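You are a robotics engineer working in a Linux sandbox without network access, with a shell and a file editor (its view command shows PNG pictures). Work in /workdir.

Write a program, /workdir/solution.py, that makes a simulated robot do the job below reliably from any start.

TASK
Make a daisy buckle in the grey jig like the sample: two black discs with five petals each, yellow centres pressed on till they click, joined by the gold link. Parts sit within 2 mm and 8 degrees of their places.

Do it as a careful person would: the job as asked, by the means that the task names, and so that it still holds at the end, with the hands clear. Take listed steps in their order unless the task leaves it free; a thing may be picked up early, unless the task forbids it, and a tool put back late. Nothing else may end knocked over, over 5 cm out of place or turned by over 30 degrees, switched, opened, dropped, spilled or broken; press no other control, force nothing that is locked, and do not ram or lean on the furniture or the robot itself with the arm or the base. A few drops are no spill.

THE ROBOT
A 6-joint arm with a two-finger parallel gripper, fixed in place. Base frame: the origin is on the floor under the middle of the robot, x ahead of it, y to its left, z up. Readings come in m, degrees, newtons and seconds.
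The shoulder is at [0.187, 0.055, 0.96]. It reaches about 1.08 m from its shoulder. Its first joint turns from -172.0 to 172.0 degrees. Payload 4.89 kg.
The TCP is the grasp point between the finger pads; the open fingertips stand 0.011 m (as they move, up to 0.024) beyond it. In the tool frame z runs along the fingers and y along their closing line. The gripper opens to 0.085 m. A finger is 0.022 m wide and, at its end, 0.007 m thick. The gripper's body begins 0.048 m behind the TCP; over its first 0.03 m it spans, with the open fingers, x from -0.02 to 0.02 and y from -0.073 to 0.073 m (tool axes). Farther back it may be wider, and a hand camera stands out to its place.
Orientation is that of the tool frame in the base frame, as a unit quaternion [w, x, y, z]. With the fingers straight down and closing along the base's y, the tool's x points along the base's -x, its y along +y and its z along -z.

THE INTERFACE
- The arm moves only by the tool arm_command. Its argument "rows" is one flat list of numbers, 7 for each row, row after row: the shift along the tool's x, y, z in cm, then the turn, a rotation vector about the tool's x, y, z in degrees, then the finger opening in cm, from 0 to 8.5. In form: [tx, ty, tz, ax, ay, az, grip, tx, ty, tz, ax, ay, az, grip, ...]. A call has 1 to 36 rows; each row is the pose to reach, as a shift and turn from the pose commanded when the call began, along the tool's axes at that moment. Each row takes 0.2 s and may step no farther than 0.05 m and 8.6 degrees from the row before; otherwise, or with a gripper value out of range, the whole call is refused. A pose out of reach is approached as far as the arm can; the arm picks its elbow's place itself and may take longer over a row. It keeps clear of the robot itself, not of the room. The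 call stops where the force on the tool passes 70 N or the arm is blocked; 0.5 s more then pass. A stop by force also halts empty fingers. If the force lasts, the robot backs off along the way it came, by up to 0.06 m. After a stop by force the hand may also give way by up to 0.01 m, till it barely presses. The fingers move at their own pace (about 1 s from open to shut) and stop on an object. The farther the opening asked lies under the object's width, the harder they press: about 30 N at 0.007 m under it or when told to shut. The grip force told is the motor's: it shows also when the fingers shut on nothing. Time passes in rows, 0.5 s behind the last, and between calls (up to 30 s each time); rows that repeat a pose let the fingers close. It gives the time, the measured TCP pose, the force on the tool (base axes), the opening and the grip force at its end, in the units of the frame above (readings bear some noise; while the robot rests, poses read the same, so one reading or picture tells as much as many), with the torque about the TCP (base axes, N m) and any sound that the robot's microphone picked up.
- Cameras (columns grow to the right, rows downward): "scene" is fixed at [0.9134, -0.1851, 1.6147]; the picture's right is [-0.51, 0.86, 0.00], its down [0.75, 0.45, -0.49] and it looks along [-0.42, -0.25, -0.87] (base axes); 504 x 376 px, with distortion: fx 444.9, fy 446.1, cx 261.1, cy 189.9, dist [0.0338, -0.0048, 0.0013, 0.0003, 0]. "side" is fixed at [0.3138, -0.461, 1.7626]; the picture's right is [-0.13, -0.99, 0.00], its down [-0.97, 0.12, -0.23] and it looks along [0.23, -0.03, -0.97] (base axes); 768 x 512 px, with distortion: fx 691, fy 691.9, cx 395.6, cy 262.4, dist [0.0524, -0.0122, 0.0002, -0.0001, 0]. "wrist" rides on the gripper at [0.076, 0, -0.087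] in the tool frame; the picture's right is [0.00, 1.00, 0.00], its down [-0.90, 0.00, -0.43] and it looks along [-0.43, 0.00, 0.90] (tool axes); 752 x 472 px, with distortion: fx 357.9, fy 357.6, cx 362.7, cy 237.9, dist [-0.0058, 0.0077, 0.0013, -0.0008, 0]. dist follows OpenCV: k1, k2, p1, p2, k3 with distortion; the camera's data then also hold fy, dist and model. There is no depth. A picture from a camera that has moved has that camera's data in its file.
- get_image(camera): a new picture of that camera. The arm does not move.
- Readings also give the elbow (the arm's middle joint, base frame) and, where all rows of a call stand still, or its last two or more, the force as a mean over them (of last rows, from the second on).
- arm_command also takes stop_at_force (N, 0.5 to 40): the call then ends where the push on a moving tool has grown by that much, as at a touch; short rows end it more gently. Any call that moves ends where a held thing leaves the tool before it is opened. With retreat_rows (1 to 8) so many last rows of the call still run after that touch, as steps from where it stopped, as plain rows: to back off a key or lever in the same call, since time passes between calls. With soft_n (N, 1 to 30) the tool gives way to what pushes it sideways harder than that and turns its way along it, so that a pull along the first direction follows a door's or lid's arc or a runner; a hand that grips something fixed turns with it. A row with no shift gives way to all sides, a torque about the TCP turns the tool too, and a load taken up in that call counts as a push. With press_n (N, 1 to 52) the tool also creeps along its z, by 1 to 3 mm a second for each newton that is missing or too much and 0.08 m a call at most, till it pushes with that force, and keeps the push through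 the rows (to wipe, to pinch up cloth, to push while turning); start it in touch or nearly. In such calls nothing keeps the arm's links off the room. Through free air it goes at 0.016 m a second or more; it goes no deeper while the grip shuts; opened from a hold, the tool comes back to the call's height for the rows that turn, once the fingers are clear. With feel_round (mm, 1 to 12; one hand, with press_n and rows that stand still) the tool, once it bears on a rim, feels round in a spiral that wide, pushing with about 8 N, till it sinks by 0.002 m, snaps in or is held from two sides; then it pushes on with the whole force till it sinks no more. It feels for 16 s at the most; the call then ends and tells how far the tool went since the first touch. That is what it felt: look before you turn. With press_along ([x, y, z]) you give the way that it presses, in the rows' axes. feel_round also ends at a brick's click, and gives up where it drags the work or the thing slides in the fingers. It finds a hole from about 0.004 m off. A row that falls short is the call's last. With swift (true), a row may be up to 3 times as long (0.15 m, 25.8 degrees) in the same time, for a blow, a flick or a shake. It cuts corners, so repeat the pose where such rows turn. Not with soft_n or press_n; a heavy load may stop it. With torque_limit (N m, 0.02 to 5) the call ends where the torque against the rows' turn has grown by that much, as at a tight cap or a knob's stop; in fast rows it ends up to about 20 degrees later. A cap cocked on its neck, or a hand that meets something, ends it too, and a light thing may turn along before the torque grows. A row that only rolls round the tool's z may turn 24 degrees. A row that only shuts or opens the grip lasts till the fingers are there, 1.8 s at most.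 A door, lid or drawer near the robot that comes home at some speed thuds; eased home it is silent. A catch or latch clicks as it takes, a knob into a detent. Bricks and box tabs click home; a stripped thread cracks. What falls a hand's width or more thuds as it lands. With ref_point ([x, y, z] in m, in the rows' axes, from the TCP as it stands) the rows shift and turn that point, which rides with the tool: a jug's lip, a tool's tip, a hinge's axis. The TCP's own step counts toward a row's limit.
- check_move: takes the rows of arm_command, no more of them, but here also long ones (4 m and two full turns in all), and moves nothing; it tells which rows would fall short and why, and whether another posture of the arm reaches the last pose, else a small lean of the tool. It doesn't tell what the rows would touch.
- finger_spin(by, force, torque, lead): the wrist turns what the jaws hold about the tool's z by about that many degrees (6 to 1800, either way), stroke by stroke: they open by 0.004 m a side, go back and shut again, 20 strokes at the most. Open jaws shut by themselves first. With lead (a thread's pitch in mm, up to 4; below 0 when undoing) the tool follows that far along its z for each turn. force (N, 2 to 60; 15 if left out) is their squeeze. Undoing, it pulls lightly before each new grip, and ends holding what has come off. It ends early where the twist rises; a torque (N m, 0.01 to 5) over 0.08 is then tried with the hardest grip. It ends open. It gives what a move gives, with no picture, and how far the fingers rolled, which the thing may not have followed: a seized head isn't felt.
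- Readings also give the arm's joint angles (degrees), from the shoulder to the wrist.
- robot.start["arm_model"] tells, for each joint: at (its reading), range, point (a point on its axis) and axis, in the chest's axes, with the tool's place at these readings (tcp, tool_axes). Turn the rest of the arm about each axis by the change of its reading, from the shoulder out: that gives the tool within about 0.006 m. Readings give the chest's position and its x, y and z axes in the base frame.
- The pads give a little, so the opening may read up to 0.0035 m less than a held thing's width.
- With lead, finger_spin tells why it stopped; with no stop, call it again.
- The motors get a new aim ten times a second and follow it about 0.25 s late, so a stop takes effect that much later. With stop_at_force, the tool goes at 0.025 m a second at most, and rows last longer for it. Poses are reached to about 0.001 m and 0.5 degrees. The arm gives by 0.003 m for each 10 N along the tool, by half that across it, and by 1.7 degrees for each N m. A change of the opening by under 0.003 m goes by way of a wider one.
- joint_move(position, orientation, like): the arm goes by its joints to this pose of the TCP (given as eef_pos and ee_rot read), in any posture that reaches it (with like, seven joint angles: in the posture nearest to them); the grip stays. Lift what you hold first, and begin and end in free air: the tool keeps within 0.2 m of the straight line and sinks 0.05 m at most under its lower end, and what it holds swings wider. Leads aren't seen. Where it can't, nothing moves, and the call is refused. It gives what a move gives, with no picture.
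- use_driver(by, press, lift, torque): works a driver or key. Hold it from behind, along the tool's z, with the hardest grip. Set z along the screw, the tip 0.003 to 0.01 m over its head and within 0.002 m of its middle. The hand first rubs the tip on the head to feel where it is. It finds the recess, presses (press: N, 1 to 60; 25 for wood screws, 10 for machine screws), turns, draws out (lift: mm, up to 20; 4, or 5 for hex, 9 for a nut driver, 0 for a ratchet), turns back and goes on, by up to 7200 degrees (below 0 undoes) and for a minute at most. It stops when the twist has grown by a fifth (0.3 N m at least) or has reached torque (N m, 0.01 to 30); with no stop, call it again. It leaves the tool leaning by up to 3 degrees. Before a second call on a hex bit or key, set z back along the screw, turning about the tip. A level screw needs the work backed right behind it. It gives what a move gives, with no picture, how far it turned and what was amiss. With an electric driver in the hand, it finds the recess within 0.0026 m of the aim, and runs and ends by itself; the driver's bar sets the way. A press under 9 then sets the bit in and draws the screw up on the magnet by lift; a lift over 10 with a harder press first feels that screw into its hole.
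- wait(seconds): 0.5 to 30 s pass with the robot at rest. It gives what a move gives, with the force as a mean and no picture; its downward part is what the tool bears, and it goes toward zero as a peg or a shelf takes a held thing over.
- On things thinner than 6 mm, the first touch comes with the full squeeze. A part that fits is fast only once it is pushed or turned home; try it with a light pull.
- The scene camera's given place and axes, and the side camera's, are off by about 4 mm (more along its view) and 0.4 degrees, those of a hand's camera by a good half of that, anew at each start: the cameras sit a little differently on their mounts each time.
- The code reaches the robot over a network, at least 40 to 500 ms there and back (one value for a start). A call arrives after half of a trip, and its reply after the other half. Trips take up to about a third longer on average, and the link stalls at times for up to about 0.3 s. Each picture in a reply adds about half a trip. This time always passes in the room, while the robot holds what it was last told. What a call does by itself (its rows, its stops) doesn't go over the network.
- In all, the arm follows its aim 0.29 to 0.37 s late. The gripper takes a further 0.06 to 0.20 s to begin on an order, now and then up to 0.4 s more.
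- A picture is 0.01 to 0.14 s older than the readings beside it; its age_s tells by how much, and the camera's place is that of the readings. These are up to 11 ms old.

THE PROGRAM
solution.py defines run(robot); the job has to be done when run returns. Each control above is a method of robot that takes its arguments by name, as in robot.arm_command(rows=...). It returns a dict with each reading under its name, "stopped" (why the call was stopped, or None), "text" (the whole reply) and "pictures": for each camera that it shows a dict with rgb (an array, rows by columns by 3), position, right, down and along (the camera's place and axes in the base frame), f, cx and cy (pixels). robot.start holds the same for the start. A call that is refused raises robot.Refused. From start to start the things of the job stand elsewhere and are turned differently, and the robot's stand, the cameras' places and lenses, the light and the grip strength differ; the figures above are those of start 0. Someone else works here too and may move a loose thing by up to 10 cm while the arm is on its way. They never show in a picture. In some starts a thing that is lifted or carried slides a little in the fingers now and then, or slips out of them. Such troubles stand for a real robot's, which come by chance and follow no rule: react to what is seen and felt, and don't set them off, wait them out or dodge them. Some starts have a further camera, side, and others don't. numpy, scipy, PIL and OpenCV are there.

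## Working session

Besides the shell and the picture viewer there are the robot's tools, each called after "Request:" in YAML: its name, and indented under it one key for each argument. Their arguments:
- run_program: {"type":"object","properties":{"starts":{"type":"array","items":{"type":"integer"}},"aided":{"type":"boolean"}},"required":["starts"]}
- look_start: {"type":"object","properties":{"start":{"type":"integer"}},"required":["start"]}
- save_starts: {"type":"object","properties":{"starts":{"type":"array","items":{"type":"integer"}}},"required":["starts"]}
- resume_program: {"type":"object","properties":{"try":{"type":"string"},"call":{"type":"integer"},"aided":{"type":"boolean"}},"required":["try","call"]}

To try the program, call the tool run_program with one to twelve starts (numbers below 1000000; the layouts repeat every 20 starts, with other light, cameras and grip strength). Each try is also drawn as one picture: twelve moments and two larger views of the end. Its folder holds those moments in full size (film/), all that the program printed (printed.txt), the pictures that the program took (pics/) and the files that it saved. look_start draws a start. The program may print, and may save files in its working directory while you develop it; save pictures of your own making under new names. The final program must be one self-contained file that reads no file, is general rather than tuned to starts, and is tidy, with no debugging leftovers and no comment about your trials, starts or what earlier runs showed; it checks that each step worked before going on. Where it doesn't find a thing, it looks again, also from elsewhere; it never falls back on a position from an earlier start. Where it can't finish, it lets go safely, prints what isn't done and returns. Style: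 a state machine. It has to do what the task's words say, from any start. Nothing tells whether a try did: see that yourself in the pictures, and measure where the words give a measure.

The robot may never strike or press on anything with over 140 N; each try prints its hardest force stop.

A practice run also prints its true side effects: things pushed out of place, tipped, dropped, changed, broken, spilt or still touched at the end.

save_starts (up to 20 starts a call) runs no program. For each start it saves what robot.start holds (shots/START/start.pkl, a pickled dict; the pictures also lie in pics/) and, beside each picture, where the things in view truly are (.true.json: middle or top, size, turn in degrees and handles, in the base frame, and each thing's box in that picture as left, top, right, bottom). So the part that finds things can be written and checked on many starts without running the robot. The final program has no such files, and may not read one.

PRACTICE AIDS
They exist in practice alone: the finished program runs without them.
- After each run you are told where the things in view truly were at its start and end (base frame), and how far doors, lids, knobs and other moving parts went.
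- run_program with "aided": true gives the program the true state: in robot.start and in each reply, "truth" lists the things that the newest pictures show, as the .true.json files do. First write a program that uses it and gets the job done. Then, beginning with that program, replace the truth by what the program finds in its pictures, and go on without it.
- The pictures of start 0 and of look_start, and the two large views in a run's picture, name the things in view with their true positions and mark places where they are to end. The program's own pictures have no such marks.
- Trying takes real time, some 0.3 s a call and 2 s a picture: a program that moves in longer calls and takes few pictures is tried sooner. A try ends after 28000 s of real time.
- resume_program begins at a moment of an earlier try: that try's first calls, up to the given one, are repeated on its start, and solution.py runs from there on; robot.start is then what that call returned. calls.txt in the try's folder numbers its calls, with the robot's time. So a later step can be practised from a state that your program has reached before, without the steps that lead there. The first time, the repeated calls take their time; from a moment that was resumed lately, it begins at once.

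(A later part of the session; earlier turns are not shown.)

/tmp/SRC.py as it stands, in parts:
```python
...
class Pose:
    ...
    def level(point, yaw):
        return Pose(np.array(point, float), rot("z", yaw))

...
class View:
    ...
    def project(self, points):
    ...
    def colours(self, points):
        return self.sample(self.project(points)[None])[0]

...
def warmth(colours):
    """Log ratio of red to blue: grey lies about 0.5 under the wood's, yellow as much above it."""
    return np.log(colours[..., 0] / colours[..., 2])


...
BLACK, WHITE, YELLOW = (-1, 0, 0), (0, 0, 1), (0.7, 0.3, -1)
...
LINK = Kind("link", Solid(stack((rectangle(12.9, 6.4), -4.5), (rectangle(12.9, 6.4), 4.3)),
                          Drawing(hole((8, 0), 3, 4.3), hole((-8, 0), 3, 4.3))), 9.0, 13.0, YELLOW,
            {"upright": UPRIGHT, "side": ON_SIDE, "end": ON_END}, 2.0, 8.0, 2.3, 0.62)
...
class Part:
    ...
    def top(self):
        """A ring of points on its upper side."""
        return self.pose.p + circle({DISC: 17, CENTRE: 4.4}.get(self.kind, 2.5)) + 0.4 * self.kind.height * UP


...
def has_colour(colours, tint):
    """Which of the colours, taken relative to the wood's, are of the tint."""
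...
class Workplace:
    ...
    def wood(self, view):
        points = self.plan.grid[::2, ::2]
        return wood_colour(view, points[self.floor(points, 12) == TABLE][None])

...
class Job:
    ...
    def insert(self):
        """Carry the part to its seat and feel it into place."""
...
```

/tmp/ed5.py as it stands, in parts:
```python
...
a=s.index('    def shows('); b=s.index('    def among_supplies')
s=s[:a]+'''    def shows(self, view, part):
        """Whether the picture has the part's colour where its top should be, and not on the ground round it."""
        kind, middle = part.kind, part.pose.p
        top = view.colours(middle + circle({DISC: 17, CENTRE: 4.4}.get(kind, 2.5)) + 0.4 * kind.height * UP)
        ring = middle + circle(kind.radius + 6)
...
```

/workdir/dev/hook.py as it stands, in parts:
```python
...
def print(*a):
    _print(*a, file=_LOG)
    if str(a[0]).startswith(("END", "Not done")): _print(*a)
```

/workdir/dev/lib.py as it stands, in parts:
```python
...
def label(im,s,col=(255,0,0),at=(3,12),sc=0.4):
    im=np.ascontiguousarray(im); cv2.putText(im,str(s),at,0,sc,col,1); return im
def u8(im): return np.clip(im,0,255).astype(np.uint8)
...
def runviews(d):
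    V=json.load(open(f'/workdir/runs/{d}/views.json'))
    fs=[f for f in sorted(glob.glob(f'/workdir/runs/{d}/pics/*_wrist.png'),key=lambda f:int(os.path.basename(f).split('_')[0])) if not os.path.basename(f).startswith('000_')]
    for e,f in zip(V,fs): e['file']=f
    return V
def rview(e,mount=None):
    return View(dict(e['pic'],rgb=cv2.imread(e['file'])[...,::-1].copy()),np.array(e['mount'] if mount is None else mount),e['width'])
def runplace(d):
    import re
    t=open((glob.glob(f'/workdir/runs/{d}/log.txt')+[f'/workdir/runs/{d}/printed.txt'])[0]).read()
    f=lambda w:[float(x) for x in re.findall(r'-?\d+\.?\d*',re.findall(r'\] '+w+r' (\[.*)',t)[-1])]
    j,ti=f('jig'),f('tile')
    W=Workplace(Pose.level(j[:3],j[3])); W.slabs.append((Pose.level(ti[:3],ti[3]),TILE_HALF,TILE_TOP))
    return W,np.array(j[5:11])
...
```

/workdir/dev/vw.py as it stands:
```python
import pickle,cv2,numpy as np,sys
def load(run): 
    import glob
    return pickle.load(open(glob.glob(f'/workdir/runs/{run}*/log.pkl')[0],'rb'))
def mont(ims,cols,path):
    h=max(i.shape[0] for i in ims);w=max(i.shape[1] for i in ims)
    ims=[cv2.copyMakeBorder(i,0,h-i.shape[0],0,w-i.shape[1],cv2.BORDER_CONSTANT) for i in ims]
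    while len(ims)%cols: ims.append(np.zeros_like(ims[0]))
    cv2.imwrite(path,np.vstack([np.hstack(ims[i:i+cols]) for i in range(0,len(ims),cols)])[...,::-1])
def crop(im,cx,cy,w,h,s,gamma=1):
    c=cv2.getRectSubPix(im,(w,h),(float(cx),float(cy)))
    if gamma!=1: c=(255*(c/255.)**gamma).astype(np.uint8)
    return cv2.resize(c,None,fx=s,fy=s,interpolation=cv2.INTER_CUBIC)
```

Request:
run_program:
  starts: [200,201,202,203,204,205,206,207,208,209,210,211]

```text
start 200: the program ran to its end; ended at 755 s after 469 calls; force stops 0; side effects: none; picture: runs/024_start200/film.png
truly, at the start (base frame, m): black buckle disc middle [0.539, -0.584, 0.757], turned -16.0 degrees; white petal middle [0.517, -0.172, 0.761], turned 140.0 degrees; white petal middle [0.498, -0.246, 0.761], turned 128.0 degrees; white petal middle [0.505, -0.294, 0.761], turned 32.0 degrees; white petal middle [0.48, -0.4, 0.755], turned -38.0 degrees; white petal middle [0.549, -0.144, 0.761], turned 14.0 degrees; black buckle disc middle [0.636, -0.62, 0.757], turned -90.0 degrees; white petal middle [0.555, -0.192, 0.761], turned 10.0 degrees; white petal middle [0.585, -0.268, 0.761], turned 90.0 degrees; white petal middle [0.554, -0.378, 0.755], turned 41.0 degrees; white petal middle [0.695, -0.182, 0.755], turned 151.0 degrees; white petal middle [0.694, -0.229, 0.755], turned 90.0 degrees; gold link middle [0.477, -0.482, 0.754], turned 128.0 degrees; yellow daisy centre middle [0.707, -0.264, 0.756], turned 98.0 degrees; yellow daisy centre middle [0.628, -0.348, 0.756], turned -2.0 degrees
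truly, at the end (base frame, m): black buckle disc middle [0.636, -0.422, 0.765], turned -90.0 degrees; white petal middle [0.62, -0.509, 0.769], turned -161.0 degrees; white petal middle [0.625, -0.49, 0.769], turned 128.0 degrees; white petal middle [0.626, -0.43, 0.769], turned -127.0 degrees; white petal middle [0.651, -0.508, 0.769], turned -18.0 degrees; white petal middle [0.635, -0.52, 0.769], turned -89.0 degrees; black buckle disc middle [0.635, -0.498, 0.765], turned 90.0 degrees; white petal middle [0.645, -0.43, 0.769], turned -54.0 degrees; white petal middle [0.645, -0.49, 0.769], turned 54.0 degrees; white petal middle [0.652, -0.411, 0.769], turned 17.0 degrees; white petal middle [0.619, -0.411, 0.769], turned 162.0 degrees; white petal middle [0.635, -0.399, 0.769], turned 90.0 degrees; gold link middle [0.635, -0.46, 0.767], turned 88.0 degrees; yellow daisy centre middle [0.635, -0.504, 0.773], turned 84.0 degrees; yellow daisy centre middle [0.636, -0.417, 0.773], turned 11.0 degrees; rinse glass middle [0.788, -0.54, 0.796], turned 90.0 degrees
truly, parts that move: dial turns from 0 (shut) to 355 (open) degrees: 0 at the start, 0 to 0 on the way, 0 at the end
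END setbacks 1 transfers 16 pictures 88

start 201: the program ran to its end; ended at 977 s after 551 calls; force stops 0; side effects: none; picture: runs/024_start201/film.png
truly, at the start (base frame, m): black buckle disc middle [0.521, -0.636, 0.757], turned -180.0 degrees; white petal middle [0.594, -0.089, 0.755], turned -107.0 degrees; white petal middle [0.471, -0.172, 0.755], turned -157.0 degrees; white petal middle [0.473, -0.27, 0.755], turned 84.0 degrees; white petal middle [0.479, -0.436, 0.755], turned 15.0 degrees; white petal middle [0.639, -0.106, 0.755], turned 146.0 degrees; black buckle disc middle [0.62, -0.62, 0.757], turned -78.0 degrees; white petal middle [0.599, -0.226, 0.761], turned 8.0 degrees; white petal middle [0.604, -0.274, 0.761], turned 19.0 degrees; white petal middle [0.608, -0.322, 0.761], turned 16.0 degrees; white petal middle [0.665, -0.176, 0.761], turned -151.0 degrees; white petal middle [0.651, -0.221, 0.761], turned 9.0 degrees; gold link middle [0.525, -0.514, 0.754], turned 96.0 degrees; yellow daisy centre middle [0.701, -0.257, 0.756], turned -168.0 degrees; yellow daisy centre middle [0.707, -0.471, 0.756], turned 19.0 degrees; petal tile middle [0.602, -0.25, 0.753], turned -83.0 degrees
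truly, at the end (base frame, m): black buckle disc middle [0.635, -0.422, 0.765], turned -89.0 degrees; white petal middle [0.651, -0.509, 0.769], turned -18.0 degrees; white petal middle [0.646, -0.429, 0.769], turned -54.0 degrees; white petal middle [0.635, -0.4, 0.769], turned 89.0 degrees; white petal middle [0.645, -0.49, 0.769], turned 56.0 degrees; white petal middle [0.651, -0.411, 0.769], turned 18.0 degrees; black buckle disc middle [0.636, -0.498, 0.765], turned 91.0 degrees; white petal middle [0.625, -0.43, 0.769], turned -127.0 degrees; white petal middle [0.626, -0.489, 0.769], turned 127.0 degrees; white petal middle [0.636, -0.52, 0.769], turned -88.0 degrees; white petal middle [0.62, -0.508, 0.769], turned -162.0 degrees; white petal middle [0.619, -0.411, 0.769], turned 162.0 degrees; gold link middle [0.635, -0.46, 0.767], turned 91.0 degrees; yellow daisy centre middle [0.635, -0.416, 0.773], turned -167.0 degrees; yellow daisy centre middle [0.636, -0.503, 0.773], turned 17.0 degrees; rinse glass middle [0.788, -0.54, 0.796], turned 90.0 degrees
truly, parts that move: dial turns from 0 (shut) to 355 (open) degrees: 0 at the start, 0 to 0 on the way, 0 at the end
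END setbacks 2 transfers 17 pictures 109

start 202: the program ran to its end; ended at 702 s after 485 calls; force stops 0; side effects: none; picture: runs/024_start202/film.png
truly, at the start (base frame, m): black buckle disc middle [0.452, -0.666, 0.757], turned 22.0 degrees; white petal middle [0.458, -0.187, 0.758], turned -59.0 degrees; white petal middle [0.425, -0.302, 0.755], turned 131.0 degrees; white petal middle [0.425, -0.416, 0.755], turned 127.0 degrees; white petal middle [0.464, -0.396, 0.759], turned -73.0 degrees; white petal middle [0.519, -0.151, 0.755], turned 77.0 degrees; black buckle disc middle [0.565, -0.661, 0.757], turned -74.0 degrees; white petal middle [0.539, -0.266, 0.761], turned 2.0 degrees; white petal middle [0.539, -0.314, 0.761], turned 13.0 degrees; white petal middle [0.531, -0.375, 0.761], turned -172.0 degrees; white petal middle [0.658, -0.193, 0.755], turned 98.0 degrees; white petal middle [0.591, -0.266, 0.761], turned 4.0 degrees; gold link middle [0.467, -0.449, 0.754], turned 122.0 degrees; yellow daisy centre middle [0.64, -0.292, 0.756], turned -38.0 degrees; yellow daisy centre middle [0.624, -0.365, 0.762], turned 82.0 degrees; petal tile middle [0.54, -0.29, 0.753], turned -88.0 degrees
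truly, at the end (base frame, m): black buckle disc middle [0.585, -0.472, 0.765], turned -90.0 degrees; white petal middle [0.594, -0.481, 0.769], turned -55.0 degrees; white petal middle [0.568, -0.461, 0.769], turned 161.0 degrees; white petal middle [0.595, -0.539, 0.769], turned 54.0 degrees; white petal middle [0.601, -0.559, 0.769], turned -18.0 degrees; white petal middle [0.601, -0.462, 0.769], turned 16.0 degrees; black buckle disc middle [0.585, -0.548, 0.765], turned 89.0 degrees; white petal middle [0.569, -0.558, 0.769], turned -162.0 degrees; white petal middle [0.584, -0.57, 0.769], turned -90.0 degrees; white petal middle [0.575, -0.54, 0.769], turned 126.0 degrees; white petal middle [0.584, -0.45, 0.769], turned 88.0 degrees; white petal middle [0.575, -0.481, 0.769], turned -126.0 degrees; gold link middle [0.584, -0.51, 0.767], turned 91.0 degrees; yellow daisy centre middle [0.585, -0.553, 0.773], turned -41.0 degrees; yellow daisy centre middle [0.585, -0.467, 0.773], turned 79.0 degrees; dial middle [0.705, -0.695, 0.798], turned to 0.0 degrees (shut 0.0, open 355.0)
truly, parts that move: dial turns from 0 (shut) to 355 (open) degrees: 0 at the start, 0 to 0 on the way, 0 at the end
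END setbacks 0 transfers 17 pictures 81

start 203: the program ran to its end; ended at 1046 s after 664 calls; force stops 0; side effects: none; picture: runs/024_start203/film.png
truly, at the start (base frame, m): black buckle disc middle [0.535, -0.545, 0.757], turned -10.0 degrees; white petal middle [0.475, -0.114, 0.755], turned -64.0 degrees; white petal middle [0.537, -0.166, 0.761], turned -7.0 degrees; white petal middle [0.483, -0.256, 0.755], turned -7.0 degrees; white petal middle [0.471, -0.316, 0.755], turned -21.0 degrees; white petal middle [0.589, -0.118, 0.761], turned 7.0 degrees; black buckle disc middle [0.632, -0.575, 0.757], turned -74.0 degrees; white petal middle [0.589, -0.166, 0.761], turned 2.0 degrees; white petal middle [0.589, -0.214, 0.761], turned 13.0 degrees; white petal middle [0.565, -0.311, 0.755], turned -14.0 degrees; white petal middle [0.567, -0.034, 0.755], turned -143.0 degrees; white petal middle [0.701, -0.175, 0.755], turned -84.0 degrees; gold link middle [0.554, -0.348, 0.754], turned -54.0 degrees; yellow daisy centre middle [0.627, -0.213, 0.762], turned -40.0 degrees; yellow daisy centre middle [0.608, -0.289, 0.762], turned 134.0 degrees; gift box lid middle [0.765, 0.075, 0.756], turned 76.0 degrees
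truly, at the end (base frame, m): black buckle disc middle [0.635, -0.373, 0.765], turned -90.0 degrees; white petal middle [0.651, -0.362, 0.769], turned 17.0 degrees; white petal middle [0.624, -0.44, 0.769], turned 126.0 degrees; white petal middle [0.644, -0.44, 0.769], turned 56.0 degrees; white petal middle [0.644, -0.381, 0.769], turned -55.0 degrees; white petal middle [0.619, -0.362, 0.769], turned 162.0 degrees; black buckle disc middle [0.635, -0.448, 0.765], turned 90.0 degrees; white petal middle [0.635, -0.47, 0.769], turned -89.0 degrees; white petal middle [0.619, -0.458, 0.769], turned -162.0 degrees; white petal middle [0.635, -0.35, 0.769], turned 89.0 degrees; white petal middle [0.651, -0.458, 0.769], turned -17.0 degrees; white petal middle [0.625, -0.381, 0.769], turned -127.0 degrees; gold link middle [0.634, -0.411, 0.767], turned -90.0 degrees; yellow daisy centre middle [0.635, -0.367, 0.773], turned -41.0 degrees; yellow daisy centre middle [0.635, -0.453, 0.773], turned 147.0 degrees; rinse glass middle [0.788, -0.49, 0.796], turned 90.0 degrees
truly, parts that move: dial turns from 0 (shut) to 355 (open) degrees: 0 at the start, 0 to 0 on the way, 0 at the end
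END setbacks 3 transfers 23 pictures 130

start 204: the program ran to its end; ended at 687 s after 506 calls; force stops 0; side effects: none; picture: runs/024_start204/film.png
truly, at the start (base frame, m): black buckle disc middle [0.606, -0.522, 0.757], turned 159.0 degrees; white petal middle [0.651, -0.059, 0.755], turned -36.0 degrees; white petal middle [0.574, -0.145, 0.755], turned 47.0 degrees; white petal middle [0.651, -0.207, 0.761], turned -104.0 degrees; white petal middle [0.651, -0.287, 0.761], turned 48.0 degrees; white petal middle [0.694, -0.107, 0.761], turned 120.0 degrees; black buckle disc middle [0.717, -0.558, 0.757], turned -64.0 degrees; white petal middle [0.673, -0.164, 0.761], turned -77.0 degrees; white petal middle [0.689, -0.214, 0.761], turned 13.0 degrees; white petal middle [0.706, -0.269, 0.761], turned -56.0 degrees; white petal middle [0.755, -0.003, 0.755], turned 156.0 degrees; white petal middle [0.741, -0.166, 0.761], turned 4.0 degrees; gold link middle [0.657, -0.407, 0.754], turned -80.0 degrees; yellow daisy centre middle [0.797, -0.14, 0.756], turned 90.0 degrees; yellow daisy centre middle [0.798, -0.234, 0.756], turned 118.0 degrees
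truly, at the end (base frame, m): black buckle disc middle [0.735, -0.372, 0.765], turned -90.0 degrees; white petal middle [0.75, -0.459, 0.769], turned -18.0 degrees; white petal middle [0.744, -0.439, 0.769], turned 55.0 degrees; white petal middle [0.718, -0.459, 0.769], turned -162.0 degrees; white petal middle [0.744, -0.38, 0.769], turned -54.0 degrees; white petal middle [0.734, -0.35, 0.769], turned 90.0 degrees; black buckle disc middle [0.734, -0.448, 0.765], turned 90.0 degrees; white petal middle [0.724, -0.38, 0.769], turned -124.0 degrees; white petal middle [0.724, -0.439, 0.769], turned 126.0 degrees; white petal middle [0.734, -0.47, 0.769], turned -88.0 degrees; white petal middle [0.751, -0.361, 0.769], turned 17.0 degrees; white petal middle [0.719, -0.362, 0.769], turned 163.0 degrees; gold link middle [0.734, -0.41, 0.767], turned -92.0 degrees; yellow daisy centre middle [0.734, -0.453, 0.773], turned 75.0 degrees; yellow daisy centre middle [0.735, -0.367, 0.773], turned 132.0 degrees; dial middle [0.855, -0.595, 0.798], turned to 0.0 degrees (shut 0.0, open 355.0)
truly, parts that move: dial turns from 0 (shut) to 355 (open) degrees: 0 at the start, 0 to 0 on the way, 0 at the end
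END setbacks 1 transfers 16 pictures 80

start 205: the program ran to its end; ended at 1130 s after 662 calls; force stops 0; side effects: none; picture: runs/024_start205/film.png
truly, at the start (base frame, m): black buckle disc middle [0.573, -0.549, 0.757], turned 36.0 degrees; white petal middle [0.597, -0.039, 0.755], turned -125.0 degrees; white petal middle [0.573, -0.134, 0.761], turned 31.0 degrees; white petal middle [0.568, -0.184, 0.761], turned 170.0 degrees; white petal middle [0.557, -0.272, 0.761], turned -108.0 degrees; white petal middle [0.679, -0.026, 0.755], turned -1.0 degrees; black buckle disc middle [0.681, -0.575, 0.757], turned -74.0 degrees; white petal middle [0.612, -0.17, 0.761], turned 151.0 degrees; white petal middle [0.653, -0.214, 0.761], turned 100.0 degrees; white petal middle [0.617, -0.292, 0.755], turned -30.0 degrees; white petal middle [0.775, -0.073, 0.755], turned -12.0 degrees; white petal middle [0.742, -0.104, 0.755], turned 93.0 degrees; gold link middle [0.605, -0.455, 0.754], turned -156.0 degrees; yellow daisy centre middle [0.745, -0.197, 0.756], turned 137.0 degrees; yellow daisy centre middle [0.704, -0.236, 0.762], turned 147.0 degrees
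truly, at the end (base frame, m): black buckle disc middle [0.685, -0.373, 0.765], turned -90.0 degrees; white petal middle [0.695, -0.381, 0.769], turned -53.0 degrees; white petal middle [0.675, -0.438, 0.769], turned 124.0 degrees; white petal middle [0.675, -0.382, 0.769], turned -124.0 degrees; white petal middle [0.669, -0.457, 0.769], turned -161.0 degrees; white petal middle [0.701, -0.458, 0.769], turned -19.0 degrees; black buckle disc middle [0.685, -0.447, 0.765], turned 89.0 degrees; white petal middle [0.668, -0.363, 0.769], turned 164.0 degrees; white petal middle [0.685, -0.351, 0.769], turned 91.0 degrees; white petal middle [0.695, -0.439, 0.769], turned 53.0 degrees; white petal middle [0.685, -0.47, 0.769], turned -92.0 degrees; white petal middle [0.701, -0.362, 0.769], turned 19.0 degrees; gold link middle [0.685, -0.41, 0.767], turned -89.0 degrees; yellow daisy centre middle [0.685, -0.453, 0.773], turned 135.0 degrees; yellow daisy centre middle [0.685, -0.368, 0.773], turned 144.0 degrees; rinse glass middle [0.838, -0.49, 0.796], turned 90.0 degrees
truly, parts that move: dial turns from 0 (shut) to 355 (open) degrees: 0 at the start, 0 to 0 on the way, 0 at the end
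END setbacks 2 transfers 20 pictures 105

start 206: the program ran to its end; ended at 780 s after 506 calls; force stops 0; side effects: none; picture: runs/024_start206/film.png
truly, at the start (base frame, m): black buckle disc middle [0.46, -0.406, 0.757], turned 28.0 degrees; white petal middle [0.459, 0.001, 0.755], turned -79.0 degrees; white petal middle [0.413, -0.097, 0.755], turned 51.0 degrees; white petal middle [0.482, -0.258, 0.755], turned -100.0 degrees; white petal middle [0.486, -0.171, 0.761], turned 46.0 degrees; white petal middle [0.56, -0.054, 0.761], turned 3.0 degrees; black buckle disc middle [0.519, -0.514, 0.757], turned -81.0 degrees; white petal middle [0.528, -0.077, 0.761], turned -78.0 degrees; white petal middle [0.569, -0.161, 0.761], turned 113.0 degrees; white petal middle [0.564, -0.218, 0.761], turned 140.0 degrees; white petal middle [0.595, -0.022, 0.759], turned 88.0 degrees; white petal middle [0.595, -0.082, 0.761], turned -37.0 degrees; gold link middle [0.434, -0.303, 0.754], turned 46.0 degrees; yellow daisy centre middle [0.653, -0.161, 0.756], turned -113.0 degrees; yellow daisy centre middle [0.62, -0.264, 0.756], turned 109.0 degrees; gift box lid middle [0.715, 0.125, 0.756], turned 76.0 degrees
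truly, at the end (base frame, m): black buckle disc middle [0.585, -0.397, 0.765], turned 90.0 degrees; white petal middle [0.594, -0.33, 0.769], turned -54.0 degrees; white petal middle [0.584, -0.3, 0.769], turned 89.0 degrees; white petal middle [0.6, -0.408, 0.769], turned -18.0 degrees; white petal middle [0.574, -0.389, 0.769], turned 125.0 degrees; white petal middle [0.594, -0.389, 0.769], turned 54.0 degrees; black buckle disc middle [0.584, -0.322, 0.765], turned -89.0 degrees; white petal middle [0.6, -0.311, 0.769], turned 18.0 degrees; white petal middle [0.568, -0.312, 0.769], turned 162.0 degrees; white petal middle [0.568, -0.408, 0.769], turned -161.0 degrees; white petal middle [0.575, -0.331, 0.769], turned -126.0 degrees; white petal middle [0.584, -0.42, 0.769], turned -91.0 degrees; gold link middle [0.584, -0.359, 0.767], turned 91.0 degrees; yellow daisy centre middle [0.584, -0.317, 0.773], turned -110.0 degrees; yellow daisy centre middle [0.585, -0.403, 0.773], turned 98.0 degrees; rinse glass middle [0.738, -0.44, 0.796], turned 90.0 degrees
truly, parts that move: dial turns from 0 (shut) to 355 (open) degrees: 0 at the start, 0 to 0 on the way, 0 at the end
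END setbacks 1 transfers 17 pictures 90

start 207: the program ran to its end; ended at 730 s after 459 calls; force stops 0; side effects: none; picture: runs/024_start207/film.png
truly, at the start (base frame, m): black buckle disc middle [0.611, -0.7, 0.757], turned 45.0 degrees; white petal middle [0.582, -0.223, 0.755], turned 25.0 degrees; white petal middle [0.646, -0.278, 0.761], turned -3.0 degrees; white petal middle [0.582, -0.348, 0.755], turned -166.0 degrees; white petal middle [0.59, -0.528, 0.755], turned -22.0 degrees; white petal middle [0.715, -0.237, 0.761], turned -45.0 degrees; black buckle disc middle [0.723, -0.721, 0.757], turned -71.0 degrees; white petal middle [0.698, -0.274, 0.761], turned 7.0 degrees; white petal middle [0.713, -0.312, 0.761], turned 116.0 degrees; white petal middle [0.643, -0.459, 0.755], turned -72.0 degrees; white petal middle [0.746, -0.222, 0.761], turned 3.0 degrees; white petal middle [0.749, -0.27, 0.761], turned 8.0 degrees; gold link middle [0.573, -0.565, 0.754], turned -165.0 degrees; yellow daisy centre middle [0.785, -0.338, 0.762], turned 178.0 degrees; yellow daisy centre middle [0.786, -0.385, 0.762], turned -72.0 degrees
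truly, at the end (base frame, m): black buckle disc middle [0.735, -0.597, 0.765], turned 89.0 degrees; white petal middle [0.734, -0.619, 0.769], turned -91.0 degrees; white petal middle [0.735, -0.5, 0.769], turned 90.0 degrees; white petal middle [0.751, -0.512, 0.769], turned 18.0 degrees; white petal middle [0.745, -0.588, 0.769], turned 52.0 degrees; white petal middle [0.751, -0.608, 0.769], turned -21.0 degrees; black buckle disc middle [0.735, -0.523, 0.765], turned -89.0 degrees; white petal middle [0.725, -0.531, 0.769], turned -125.0 degrees; white petal middle [0.718, -0.512, 0.769], turned 163.0 degrees; white petal middle [0.745, -0.531, 0.769], turned -55.0 degrees; white petal middle [0.725, -0.588, 0.769], turned 124.0 degrees; white petal middle [0.719, -0.607, 0.769], turned -161.0 degrees; gold link middle [0.735, -0.559, 0.767], turned -90.0 degrees; yellow daisy centre middle [0.735, -0.517, 0.773], turned 165.0 degrees; yellow daisy centre middle [0.735, -0.602, 0.773], turned -58.0 degrees; dial middle [0.855, -0.745, 0.798], turned to 0.0 degrees (shut 0.0, open 355.0)
truly, parts that move: dial turns from 0 (shut) to 355 (open) degrees: 0 at the start, 0 to 0 on the way, 0 at the end
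END setbacks 1 transfers 16 pictures 79

start 208: the program ran to its end; ended at 845 s after 597 calls; force stops 0; side effects: none; picture: runs/024_start208/film.png
truly, at the start (base frame, m): black buckle disc middle [0.521, -0.691, 0.757], turned -67.0 degrees; white petal middle [0.625, -0.121, 0.755], turned 0.0 degrees; white petal middle [0.482, -0.276, 0.755], turned 150.0 degrees; white petal middle [0.532, -0.365, 0.761], turned 10.0 degrees; white petal middle [0.459, -0.368, 0.755], turned -119.0 degrees; white petal middle [0.535, -0.211, 0.755], turned 142.0 degrees; black buckle disc middle [0.618, -0.718, 0.757], turned -77.0 degrees; white petal middle [0.584, -0.317, 0.761], turned 2.0 degrees; white petal middle [0.569, -0.369, 0.761], turned 113.0 degrees; white petal middle [0.584, -0.413, 0.761], turned 11.0 degrees; white petal middle [0.604, -0.162, 0.755], turned -50.0 degrees; white petal middle [0.626, -0.309, 0.761], turned -166.0 degrees; gold link middle [0.522, -0.563, 0.754], turned -12.0 degrees; yellow daisy centre middle [0.607, -0.365, 0.762], turned 60.0 degrees; yellow daisy centre middle [0.634, -0.461, 0.756], turned 77.0 degrees; gift box lid middle [0.765, -0.075, 0.756], turned 76.0 degrees
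truly, at the end (base frame, m): black buckle disc middle [0.636, -0.598, 0.765], turned 90.0 degrees; white petal middle [0.652, -0.609, 0.769], turned -18.0 degrees; white petal middle [0.65, -0.511, 0.769], turned 20.0 degrees; white petal middle [0.625, -0.59, 0.769], turned 125.0 degrees; white petal middle [0.635, -0.621, 0.769], turned -91.0 degrees; white petal middle [0.618, -0.512, 0.769], turned 164.0 degrees; black buckle disc middle [0.635, -0.523, 0.765], turned -88.0 degrees; white petal middle [0.645, -0.59, 0.769], turned 53.0 degrees; white petal middle [0.634, -0.5, 0.769], turned 90.0 degrees; white petal middle [0.625, -0.531, 0.769], turned -125.0 degrees; white petal middle [0.645, -0.531, 0.769], turned -53.0 degrees; white petal middle [0.62, -0.609, 0.769], turned -163.0 degrees; gold link middle [0.636, -0.56, 0.767], turned -90.0 degrees; yellow daisy centre middle [0.635, -0.604, 0.773], turned 73.0 degrees; yellow daisy centre middle [0.635, -0.517, 0.773], turned 122.0 degrees; dial middle [0.755, -0.745, 0.798], turned to 0.0 degrees (shut 0.0, open 355.0)
truly, parts that move: dial turns from 0 (shut) to 355 (open) degrees: 0 at the start, 0 to 0 on the way, 0 at the end
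END setbacks 1 transfers 22 pictures 107

start 209: the program ran to its end; ended at 1031 s after 542 calls; force stops 0; side effects: none; picture: runs/024_start209/film.png
truly, at the start (base frame, m): black buckle disc middle [0.625, -0.724, 0.757], turned 125.0 degrees; white petal middle [0.672, -0.235, 0.759], turned 33.0 degrees; white petal middle [0.595, -0.435, 0.755], turned 136.0 degrees; white petal middle [0.566, -0.392, 0.755], turned -110.0 degrees; white petal middle [0.602, -0.563, 0.755], turned 64.0 degrees; white petal middle [0.689, -0.268, 0.761], turned 7.0 degrees; black buckle disc middle [0.733, -0.717, 0.757], turned -58.0 degrees; white petal middle [0.689, -0.316, 0.761], turned 2.0 degrees; white petal middle [0.718, -0.352, 0.761], turned -159.0 degrees; white petal middle [0.663, -0.477, 0.755], turned 0.0 degrees; white petal middle [0.797, -0.297, 0.755], turned -153.0 degrees; white petal middle [0.741, -0.316, 0.761], turned 4.0 degrees; gold link middle [0.648, -0.571, 0.754], turned 144.0 degrees; yellow daisy centre middle [0.803, -0.362, 0.756], turned 46.0 degrees; yellow daisy centre middle [0.827, -0.545, 0.756], turned 112.0 degrees
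truly, at the end (base frame, m): black buckle disc middle [0.735, -0.597, 0.765], turned 89.0 degrees; white petal middle [0.735, -0.499, 0.769], turned 90.0 degrees; white petal middle [0.719, -0.511, 0.769], turned 161.0 degrees; white petal middle [0.745, -0.53, 0.769], turned -55.0 degrees; white petal middle [0.751, -0.511, 0.769], turned 17.0 degrees; white petal middle [0.725, -0.588, 0.769], turned 123.0 degrees; black buckle disc middle [0.735, -0.522, 0.765], turned -90.0 degrees; white petal middle [0.751, -0.608, 0.769], turned -21.0 degrees; white petal middle [0.719, -0.607, 0.769], turned -163.0 degrees; white petal middle [0.745, -0.589, 0.769], turned 53.0 degrees; white petal middle [0.725, -0.53, 0.769], turned -124.0 degrees; white petal middle [0.735, -0.62, 0.769], turned -92.0 degrees; gold link middle [0.736, -0.559, 0.767], turned 91.0 degrees; yellow daisy centre middle [0.735, -0.602, 0.773], turned 43.0 degrees; yellow daisy centre middle [0.735, -0.516, 0.773], turned 14.0 degrees; dial middle [0.855, -0.745, 0.798], turned to 0.0 degrees (shut 0.0, open 355.0)
truly, parts that move: dial turns from 0 (shut) to 355 (open) degrees: 0 at the start, 0 to 0 on the way, 0 at the end
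END setbacks 0 transfers 18 pictures 109

start 210: the program ran to its end; ended at 717 s after 480 calls; force stops 0; side effects: none; picture: runs/024_start210/film.png
truly, at the start (base frame, m): black buckle disc middle [0.528, -0.607, 0.757], turned 13.0 degrees; white petal middle [0.549, -0.187, 0.761], turned -134.0 degrees; white petal middle [0.478, -0.207, 0.755], turned -133.0 degrees; white petal middle [0.499, -0.248, 0.755], turned 33.0 degrees; white petal middle [0.508, -0.453, 0.755], turned 71.0 degrees; white petal middle [0.589, -0.168, 0.761], turned 7.0 degrees; black buckle disc middle [0.635, -0.616, 0.757], turned -74.0 degrees; white petal middle [0.589, -0.216, 0.761], turned 2.0 degrees; white petal middle [0.583, -0.269, 0.761], turned 123.0 degrees; white petal middle [0.574, -0.318, 0.761], turned -84.0 degrees; white petal middle [0.662, -0.144, 0.761], turned 171.0 degrees; white petal middle [0.628, -0.205, 0.761], turned 105.0 degrees; gold link middle [0.454, -0.552, 0.754], turned 157.0 degrees; yellow daisy centre middle [0.642, -0.264, 0.762], turned 90.0 degrees; yellow daisy centre middle [0.545, -0.464, 0.756], turned 112.0 degrees
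truly, at the end (base frame, m): black buckle disc middle [0.635, -0.422, 0.765], turned -90.0 degrees; white petal middle [0.625, -0.489, 0.769], turned 125.0 degrees; white petal middle [0.651, -0.508, 0.769], turned -18.0 degrees; white petal middle [0.619, -0.411, 0.769], turned 161.0 degrees; white petal middle [0.651, -0.411, 0.769], turned 17.0 degrees; white petal middle [0.645, -0.43, 0.769], turned -54.0 degrees; black buckle disc middle [0.635, -0.497, 0.765], turned 90.0 degrees; white petal middle [0.635, -0.399, 0.769], turned 89.0 degrees; white petal middle [0.644, -0.489, 0.769], turned 54.0 degrees; white petal middle [0.618, -0.508, 0.769], turned -162.0 degrees; white petal middle [0.635, -0.52, 0.769], turned -90.0 degrees; white petal middle [0.625, -0.43, 0.769], turned -127.0 degrees; gold link middle [0.635, -0.459, 0.767], turned 87.0 degrees; yellow daisy centre middle [0.635, -0.503, 0.773], turned 90.0 degrees; yellow daisy centre middle [0.635, -0.416, 0.773], turned 110.0 degrees; rinse glass middle [0.788, -0.54, 0.796], turned 90.0 degrees
truly, parts that move: dial turns from 0 (shut) to 355 (open) degrees: 0 at the start, 0 to 0 on the way, 0 at the end
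END setbacks 2 transfers 18 pictures 93

start 211: the program ran to its end; ended at 913 s after 612 calls; force stops 0; side effects: none; picture: runs/024_start211/film.png
truly, at the start (base frame, m): black buckle disc middle [0.551, -0.623, 0.757], turned 92.0 degrees; white petal middle [0.477, -0.217, 0.755], turned -47.0 degrees; white petal middle [0.567, -0.197, 0.761], turned 49.0 degrees; white petal middle [0.542, -0.245, 0.761], turned -57.0 degrees; white petal middle [0.514, -0.32, 0.759], turned 16.0 degrees; white petal middle [0.529, -0.059, 0.755], turned 150.0 degrees; black buckle disc middle [0.637, -0.63, 0.757], turned -70.0 degrees; white petal middle [0.6, -0.22, 0.761], turned 1.0 degrees; white petal middle [0.599, -0.268, 0.761], turned 12.0 degrees; white petal middle [0.598, -0.316, 0.761], turned 10.0 degrees; white petal middle [0.691, -0.213, 0.755], turned -91.0 degrees; white petal middle [0.652, -0.221, 0.761], turned 3.0 degrees; gold link middle [0.515, -0.427, 0.754], turned -22.0 degrees; yellow daisy centre middle [0.652, -0.299, 0.762], turned 146.0 degrees; yellow daisy centre middle [0.684, -0.352, 0.756], turned 6.0 degrees
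truly, at the end (base frame, m): black buckle disc middle [0.634, -0.422, 0.765], turned -90.0 degrees; white petal middle [0.65, -0.509, 0.769], turned -20.0 degrees; white petal middle [0.635, -0.4, 0.769], turned 89.0 degrees; white petal middle [0.644, -0.431, 0.769], turned -55.0 degrees; white petal middle [0.645, -0.489, 0.769], turned 51.0 degrees; white petal middle [0.619, -0.411, 0.769], turned 161.0 degrees; black buckle disc middle [0.635, -0.498, 0.765], turned 88.0 degrees; white petal middle [0.624, -0.43, 0.769], turned -127.0 degrees; white petal middle [0.634, -0.52, 0.769], turned -92.0 degrees; white petal middle [0.625, -0.489, 0.769], turned 124.0 degrees; white petal middle [0.651, -0.412, 0.769], turned 17.0 degrees; white petal middle [0.618, -0.508, 0.769], turned -164.0 degrees; gold link middle [0.634, -0.46, 0.767], turned -84.0 degrees; yellow daisy centre middle [0.635, -0.503, 0.773], turned 159.0 degrees; yellow daisy centre middle [0.635, -0.417, 0.773], turned 66.0 degrees; rinse glass middle [0.788, -0.54, 0.796], turned 90.0 degrees
truly, parts that move: dial turns from 0 (shut) to 355 (open) degrees: 0 at the start, 0 to 0 on the way, 0 at the end
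END setbacks 1 transfers 20 pictures 108
```

```bash
cd /workdir && cmp solution.py sol_024.py && echo same && python3 dev/brief.py 024 | cut -c1-200
```

```text
same
== 024_start200 17
34: p upri 0.95 (59,230)y91 | seat l-7 c8 w12 pre 0.20/0.74 !! the petal has gone from its place SURVEY
77: c upri 0.92 (-7,111)y18 | seat l0 c0 w13 pre 0.87/0.41 g12.4 hand -0.7,0.1,0 s0.86 feel 1.8 press 0.201] 1 True press -0.40None True
83: l upri 0.77 (-158,-22)y128 | seat l0 c0 w13 pre 0.71/0.34 g12.8 hand -1.0,-0.1,0 s0.78 feel 0.4 [END setbacks 1 transfers 16 pictures 88]
== 024_start201 18
42: p upri 0.94 (-32,185)y18 | seat l0 c0 w12 pre 0.15/1.89 !! the petal has gone from its place SURVEY
61: p upri 0.93 (-36,233)y8 | seat l0 c0 w12 pre 0.69/0.30 g11.9 hand -0.5,-0.1,-2 s0.94 feel 2.9 2.6 1.9 0.1 SURVEY SURVEY
87: p upri 0.94 (33,163)y20 | seat l0 c1 w12 pre 0.64/0.19 g11.9 hand 0.3,-1.2,4 s0.53 feel !! the petal has slid in the fingers
94: c upri 0.99 (66,203)y29 | seat l0 c2 w13 pre 0.88/0.53 g12.4 hand -0.7,0.1,0 s0.87 feel 1.9 press 0.206] 1 True
104: l upri 0.80 (-109,-55)y-85 | seat l0 c0 w13 pre 0.84/0.53 g12.9 hand -0.5,0.1,-0 s0.81 feel 7.5 7.5 7.7 0.3 [END setbacks 2 transfers 17 pictures 109]
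== 024_start202 18
34: p upri 0.75 (-121,114)y-77 | down l-12 c3 w12 pre 0.57/1.03 g11.9
40: p upri 0.59 (-127,324)y-59 | down l0 c5 w13 pre 0.54/1.08 g12.0
58: p upri 0.96 (-46,244)y2 | seat l0 c0 w12 pre 0.58/0.05 g12.1 hand 0.0,-0.1,2 s0.88 feel 2.2 2.5 2.3 2.3 0.0
76: l upri 0.81 (-118,61)y-58 | seat l0 c0 w13 pre 0.76/0.29 g13.2 hand -0.5,0.1,-0 s0.87 feel 0.6 [END setbacks 0 transfers 17 pictures 81]
== 024_start203 24
26: p flip 0.97 (-70,99)y-13 | down l0 c0 w12 pre 0.71/0.25 g11.9
28: p flip 0.96 (-119,-25)y136 | roll l-9 c0 w18 pre 0.64/0.27 g18.5
30: p side 0.78 (-107,-25)y137 >0.78 y137 m-1+0 | roll l0 c0 w18 pre 0.78/0.92 g18.7 !! a turn was stopped: stopped in row 10: the held t SURVEY
55: p side 0.85 (-90,-17)y-143 >0.85 y-143 m+0+1 | down l0 c0 w10 pre 0.84/0.34 g10.0
59: p side 0.89 (-119,-24)y-84 >0.89 y-84 m+0+1 | roll l0 c0 w18 pre 0.79/0.14 g16.9 !! the petal is not between the fingers SURVEY
72: p upri 0.94 (66,235)y-84 | down l0 c3 w18 pre 0.89/0.53 g18.5
78: p side 0.87 (-120,-23)y-85 >0.87 y-85 m+0+1 | roll l0 c0 w18 pre 0.70/0.21 g16.6 !! the petal is not between the fingers SURVEY
91: p side 0.88 (-120,-22)y-85 >0.88 y-85 m+0+1 | roll l0 c0 w18 pre 0.77/0.28 g18.7
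125: l upri 0.78 (-81,61)y-54 | seat l0 c0 w13 pre 0.82/0.43 g12.6 hand 0.0,0.1,-0 s0.81 feel 0.4 [END setbacks 3 transfers 23 pictures 130]
== 024_start204 17
34: p upri 0.92 (-84,123)y48 | seat l0 c0 w12 pre 0.64/0.71 g12.0 hand 1.1,-0.8,15 s0.95 feel !! the petal has slid in the fingers
45: p upri 0.94 (-29,141)y-56 | seat l0 c0 w12 pre 0.60/0.32 g11.9 hand -0.4,-0.5,-0 s0.93 feel 1.6 2.0 2.0 1.7 -0.2
49: p upri 0.95 (-62,246)y-77 | seat l0 c0 w12 pre 0.62/0.30 g12.2 hand -0.2,-0.1,1 s0.96 feel 2.3 2.7 2.3 2.5 1.9 2.5 -0.4
69: c upri 0.99 (63,176)y45 | seat l0 c1 w13 pre 0.92/0.47 g12.2 hand -0.7,-0.2,0 s0.89 feel 1.2 press -0.20None True press -0.30None True
75: l upri 0.74 (-78,2)y100 | seat l0 c0 w13 pre 0.91/0.31 g13.0 hand -0.9,-0.5,1 s0.80 feel 0.0 [END setbacks 1 transfers 16 pictures 80]
== 024_start205 22
18: d upri 0.96 (-6,-160)y-74 | seat l0 c0 w58 pre 0.79/0.76 g56.9 !! a move was stopped: the held thing left the tool; SURVEY [stray d 0.66 7,-39] [stray p 0.51 3,-4]
29: d upri 0.91 (7,-39)y71 | down l0 c0 w58 pre 0.54/0.41 g57.9
33: p side 0.51 (3,-6)y91 NOSHOW
50: p side 0.80 (-68,118)y-31 >0.78 y-31 m+1+0 | down l0 c5 w10 pre 0.82/0.85 g10.1
54: p side 0.86 (-103,56)y149 >0.86 y149 m+1+0 | roll l0 c0 w18 pre 0.67/0.48 g19.1
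62: p upri 0.94 (90,337)y-13 | seat l-7 c5 w12 pre 0.54/0.61 g11.7 hand -0.2,-0.1,1 s0.92 feel 2.6 2.1 1.4 -0.3
66: p upri 0.96 (-128,138)y-109 | seat l0 c0 w12 pre 0.54/0.18 g11.9 hand 0.6,-0.0,2 s0.93 feel 2.3 2.1 2.2 2.3 2.4 2.5 2.5 2.6 2.1 2.4 2.1 2.4 2.1 2.5 2.5 2.4 2.6 2.2 2.4 2.3 2.0 !! the petal does no
70: p upri 0.96 (-32,195)y101 | seat l0 c0 w12 pre 0.63/0.56 g12.2 hand -0.8,-0.1,0 s0.88 feel 2.4 2.4 2.4 2.6 -0.5
100: l upri 0.76 (-80,-46)y24 | seat l0 c0 w13 pre 0.80/0.55 g13.0 hand -0.6,-0.1,-0 s0.83 feel 0.2 [END setbacks 2 transfers 20 pictures 105]
== 024_start206 18
50: p upri 0.70 (10,338)y92 | down l-12 c2 w12 pre 0.25/1.27 !! the petal has gone from its place SURVEY
78: c upri 0.99 (35,96)y-46 | down l-12 c3 w13 pre 0.65/1.23 g12.8
85: l upri 0.80 (-150,57)y-135 | seat l0 c0 w13 pre 0.76/0.73 g12.9 hand -1.2,0.1,-0 s0.83 feel 0.6 d!!:0.56/0.2/1 [END setbacks 1 transfers 17 pictures 90]
== 024_start207 17
33: p upri 0.94 (-154,336)y24 | seat l0 c0 w12 pre 0.66/0.19 g12.0 hand 0.8,-0.7,10 s0.89 feel !! the petal has slid in the fingers
74: l upri 0.79 (-162,-6)y-166 | seat l0 c0 w13 pre 0.84/0.40 g13.2 hand 0.1,0.0,-0 s0.76 feel 0.2 [END setbacks 1 transfers 16 pictures 79]
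== 024_start208 23
18: d upri 0.97 (-116,-126)y-67 | seat l0 c0 w58 pre 0.21/1.27 !! the disc has gone from its place SURVEY
41: p flip 0.96 (-153,284)y151 | down l0 c0 w12 pre 0.68/0.82 g11.8
43: p flip 0.95 (-136,72)y30 | roll l-9 c0 w18 pre 0.67/0.49 g18.6
45: p side 0.84 (-138,70)y-1 >0.83 y-1 m+0+1 | roll l0 c0 w18 pre 0.78/0.29 g19.0
85: c flip 0.75 (-1,99)y-149 | down l0 c0 w13 pre 0.83/0.64 g12.4
87: c flip 0.73 (-151,73)y-90 | roll l-9 c0 w13 pre 0.87/0.49 g12.4
89: c side 0.78 (-154,70)y-177 >0.78 y-177 m+0+0+0+0 | roll l0 c0 w13 pre 0.70/0.22 g12.6
95: c upri 0.88 (-153,66)y49 | seat l0 c0 w13 pre 0.89/0.25 g13.0 hand 0.2,-0.1,0 s0.86 feel 2.1 press -0.20None True press -0.30None True
101: l upri 0.70 (-113,-3)y-13 | seat l0 c0 w13 pre 0.79/0.26 g13.1 hand 0.1,-0.1,-0 s0.74 feel 0.3 l!!:0.86/0.3/0 [END setbacks 1 transfers 22 pictures 107]
== 024_start209 21
13: d upri 0.96 (-5,-153)y-58 | down l-24 c21 w58 pre 0.87/0.45 g58.0
19: d upri 0.29 (-119,-170)y-147 NOSHOW SURVEY
28: d upri 0.40 (127,258)y-116 NOSHOW SURVEY SURVEY
66: p upri 0.58 (-64,326)y26 | down l-12 c7 w18 pre 0.50/0.63 g12.5
72: p upri 0.94 (62,262)y-153 | seat l0 c1 w12 pre 0.79/0.19 g12.2 hand -0.4,0.5,1 s0.95 feel 1.5 1.9 1.3 2.4 -0.3
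92: c upri 0.99 (92,14)y179 | down l-12 c3 w13 pre 0.92/0.81 g12.2
104: l upri 0.71 (-87,-11)y-36 | seat l0 c0 w13 pre 0.81/0.30 g13.2 hand -0.4,0.3,-0 s0.82 feel 6.9 7.1 7.2 7.5 0.4 [END setbacks 0 transfers 18 pictures 109]
== 024_start210 19
14: d upri 0.94 (-112,-149)y13 | seat l0 c0 w58 pre 0.84/0.77 g57.2 !! a move was stopped: the held thing left the tool; SURVEY
41: p upri 0.92 (-136,212)y32 | down l0 c6 w13 pre 0.56/0.71 g12.0
63: p upri 0.93 (-6,255)y105 | seat l0 c0 w12 pre 0.61/0.34 g11.8 hand -2.9,0.5,-5 s0.86 feel !! the petal has slid in the fingers
82: c upri 0.82 (-90,-3)y60 | seat l0 c0 w13 pre 0.83/0.23 g12.4 hand -0.0,0.2,0 s0.81 feel 1.7 press -0.30None True press -0.20None True
88: l upri 0.75 (-180,-92)y-23 | seat l0 c0 w13 pre 0.79/0.63 g12.9 hand -0.7,0.3,-0 s0.70 feel 0.3 [END setbacks 2 transfers 18 pictures 93]
== 024_start211 21
30: p upri 0.96 (56,247)y-91 | down l0 c4 w18 pre 0.82/0.32 g18.5
40: p upri 0.80 (-122,139)y14 | down l-12 c6 w12 pre 0.40/1.56 g12.2
46: p upri 0.95 (-68,263)y49 | seat l0 c0 w12 pre 0.64/0.48 g12.1 hand -0.8,0.1,1 s0.92 feel 1.8 1.9 2.2 2.1 2.6 2.6 2.0 2.6 -0.1
58: p upri 0.96 (17,239)y2 | seat l0 c0 w12 pre 0.64/0.51 g11.9 hand -0.2,-0.2,-0 s0.96 feel 2.6 2.6 1.5 1.3 2.4 2.4 2.6 -0.2
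70: c side 0.80 (49,108)y4 >0.81 y4 m+0+0+1+0 | down l-12 c6 w12 pre 0.11/1.19 !! the centre has gone from its place SURVEY
85: c side 0.84 (49,108)y5 >0.85 y6 m+0+0+1+0 | down l0 c7 w12 pre 0.77/0.72 g12.5
91: c side 0.87 (-121,-56)y95 >0.86 y95 m+0+0+1+0 | roll l0 c0 w13 pre 0.71/0.21 g12.5
97: c upri 0.91 (-124,-55)y48 | seat l0 c0 w13 pre 0.78/0.24 g12.9 hand 0.1,-0.0,0 s0.77 feel 1.4 press -0.30None True press -0.40None True
103: l upri 0.73 (-120,33)y157 | seat l0 c0 w13 pre 0.80/0.10 g12.7 hand -0.3,-0.4,-0 s0.82 feel 0.3 [END setbacks 1 transfers 20 pictures 108]
```

```bash
cd /workdir && for d in runs/024_start*; do echo "$d $(grep -c 'heard snap' $d/log.txt) snaps; $(grep 'hand seen.* link' $d/log.txt | tail -1 | cut -c1-110); $(grep -c 'feel link' $d/log.txt) feels; $(grep -o ' l!*:[0-9./]*' $d/log.txt | tail -1)"; done; grep -B3 -A12 'plan seat.* w 12.80' runs/024_start211/log.txt | cut -c1-170 | tail -18
```

```text
runs/024_start200 2 snaps; [85] hand seen 0.61 d [-0.97 -0.13 -0.  ] yaw 0.5 w 12.8 link upright 0.78 [-0.17  0.5  30.8 ] yaw 88 mark 1.0; 1 feels;  l:0.85/0.5/0
runs/024_start201 2 snaps; [106] hand seen 0.62 d [-0.54  0.06 -0.  ] yaw -0.3 w 12.9 link upright 0.81 [-0.75 -0.58 31.1 ] yaw -89 mark ; 4 feels;  l:0.91/1.3/0
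runs/024_start202 2 snaps; [78] hand seen 0.61 d [-0.46  0.13 -0.  ] yaw -0.2 w 13.2 link upright 0.87 [ 0.05 -1.21 31.6 ] yaw -90 mark 0; 1 feels;  l:0.90/0.4/1
runs/024_start203 2 snaps; [127] hand seen 0.61 d [ 0.03  0.11 -0.  ] yaw -0.5 w 12.6 link upright 0.81 [-1.1  -0.35 31.  ] yaw -90 mark ; 1 feels;  l:0.88/0.4/0
runs/024_start204 2 snaps; [77] hand seen 0.62 d [-0.93 -0.53  0.  ] yaw 0.6 w 13.0 link upright 0.80 [-0.17  1.01 32.  ] yaw 89 mark 1.0; 1 feels;  l:0.89/0.3/0
runs/024_start205 2 snaps; [102] hand seen 0.62 d [-0.56 -0.09 -0.  ] yaw -0.1 w 13.0 link upright 0.83 [ 0.68 -0.8  31.6 ] yaw 91 mark 0; 1 feels;  l:0.92/0.4/0
runs/024_start206 2 snaps; [87] hand seen 0.62 d [-1.24  0.09  0.01] yaw -0.5 w 12.9 link upright 0.83 [-0.16 -1.09 30.6 ] yaw -90 mark 1; 1 feels;  l:0.89/0.8/1
runs/024_start207 2 snaps; [76] hand seen 0.62 d [0.06 0.01 0.  ] yaw -0.5 w 13.2 link upright 0.76 [ 0.94 -0.31 31.1 ] yaw -91 mark 1.0; 1 feels;  l:0.91/0.4/0
runs/024_start208 2 snaps; [103] hand seen 0.62 d [ 0.05 -0.06  0.  ] yaw -0.2 w 13.1 link upright 0.74 [ 1.   -0.11 31.4 ] yaw -90 mark ; 1 feels;  l:0.86/0.4/0
runs/024_start209 2 snaps; [106] hand seen 0.61 d [-0.36  0.34  0.  ] yaw -0.2 w 13.2 link upright 0.82 [ 1.13 -0.33 31.4 ] yaw -90 mark ; 5 feels;  l:0.88/0.3/0
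runs/024_start210 2 snaps; [90] hand seen 0.61 d [-0.7   0.26 -0.  ] yaw -0.1 w 12.9 link upright 0.70 [-0.36  1.05 31.  ] yaw -93 mark 1; 1 feels;  l:0.83/0.6/0
runs/024_start211 2 snaps; [105] hand seen 0.61 d [-0.34 -0.43 -0.  ] yaw -0.0 w 12.7 link upright 0.82 [-0.38 -0.4  30.9 ] yaw 96 mark 1; 1 feels;  l:0.87/0.9/0
[101] press -0.40 [-1.4  2.6 14.1] None True
  seats d:0.93/0.2/2 p:0.96/0.6/0 p:0.96/0.4/0 p:0.96/0.3/0 p:0.97/0.3/0 p:0.96/0.5/1 c:0.87/0.1/0
[103] inspect True link upright 0.73 [-120.22   33.26    4.5 ] yaw 157 mark 1.0
[103] plan seat lean 0 cost 0.00 w 12.80 22.80 yaw -23.33 to [ 634.83 -459.64  788.7 ] -84.27
[104] pre seen 1.00 d 0.10 shows True link upright 0.80 [-120.19   33.35    4.5 ] yaw 158 mark 1.0
[104] grip 12.70 want 12.80 err [-0.25  0.61  0.2 ] [ 0.3 -0.4  0.5]
[105] hand seen 0.61 d [-0.34 -0.43 -0.  ] yaw -0.0 w 12.7 link upright 0.82 [-0.38 -0.4  30.9 ] yaw 96 mark 1.0
[105] feel link [0. 0. 0.] from [-0.06  0.26  9.6 ] to [-0.02  0.66  0.3 ] None
  seats l:0.87/0.9/0 d:0.69/0.8/2 p:0.97/0.2/0 p:0.97/0.3/1 p:0.96/0.5/0 p:0.96/0.3/1 p:0.96/0.2/0 c:0.88/0.2/0 d:0.80/0.3/2 p:0.97/0.5/0 p:0.95/0.4/0 p:0.97/0.2/0 p:0.96
[108] STATE finish
[108] STATE report
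The buckle is assembled.
END setbacks 1 transfers 20 pictures 108
```

```bash
cd /workdir && cat > dev/t_link.py <<'E'
import sys; sys.path.insert(0,'/workdir/dev')
from lib import *
ims=[]
for d in sorted(glob.glob('/workdir/runs/02[0-4]_start*')):
    d=d.split('/')[-1]; V=runviews(d); W,m=runplace(d); out=[]
    for n,e in enumerate(V):
        for s in e.get('seats',[]):
            if s['kind']=='link' and 'file' in e:
                v=rview(e); q=Part(LINK,Pose.level(s['p'],s['yaw']))
                c=v.colours(q.top())/W.wood(v); share=has_colour(c,YELLOW).mean()
                out.append(f"{s['score']:.2f}/{share:.2f}/w{np.median(warmth(c)):.2f}")
                if share<0.95: ims.append(label(cv2.resize(crop(u8(np.float32(cv2.imread(e['file'])[...,::-1])),*np.round(v.project(q.pose.p)),90,90,1,1.0),(240,240),interpolation=cv2.INTER_CUBIC),f'{d[-3:]} {n+1} {share:.2f}'))
    if out: print(d[4:],*out,end=' | ')
cv2.imwrite('v/a.png',np.hstack(ims[:6])[...,::-1])
E
python3 dev/t_link.py
```

```text
start143 0.90/1.00/w0.81 | start145 0.87/1.00/w0.83 | start148 0.94/1.00/w0.99 | start153 0.86/1.00/w0.84 | start156 0.92/1.00/w0.82 | start158 0.90/1.00/w0.83 | start159 0.89/1.00/w0.82 | start161 0.90/1.00/w0.83 | start162 0.92/1.00/w0.83 | start164 0.87/1.00/w0.81 | start172 0.89/1.00/w0.81 | start177 0.90/1.00/w0.84 | start172 0.87/1.00/w0.82 | start193 0.91/1.00/w0.83 | start195 0.88/1.00/w0.50 | start200 0.85/1.00/w0.81 | start201 0.91/1.00/w0.79 | start202 0.90/1.00/w0.83 | start203 0.88/1.00/w0.82 | start204 0.89/1.00/w0.80 | start205 0.92/1.00/w0.99 | start206 0.89/1.00/w0.83 | start207 0.91/1.00/w0.93 | start208 0.86/0.00/w0.02 0.86/1.00/w0.61 | start209 0.88/1.00/w1.01 | start210 0.83/1.00/w0.82 | start211 0.87/1.00/w0.82 | 
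```

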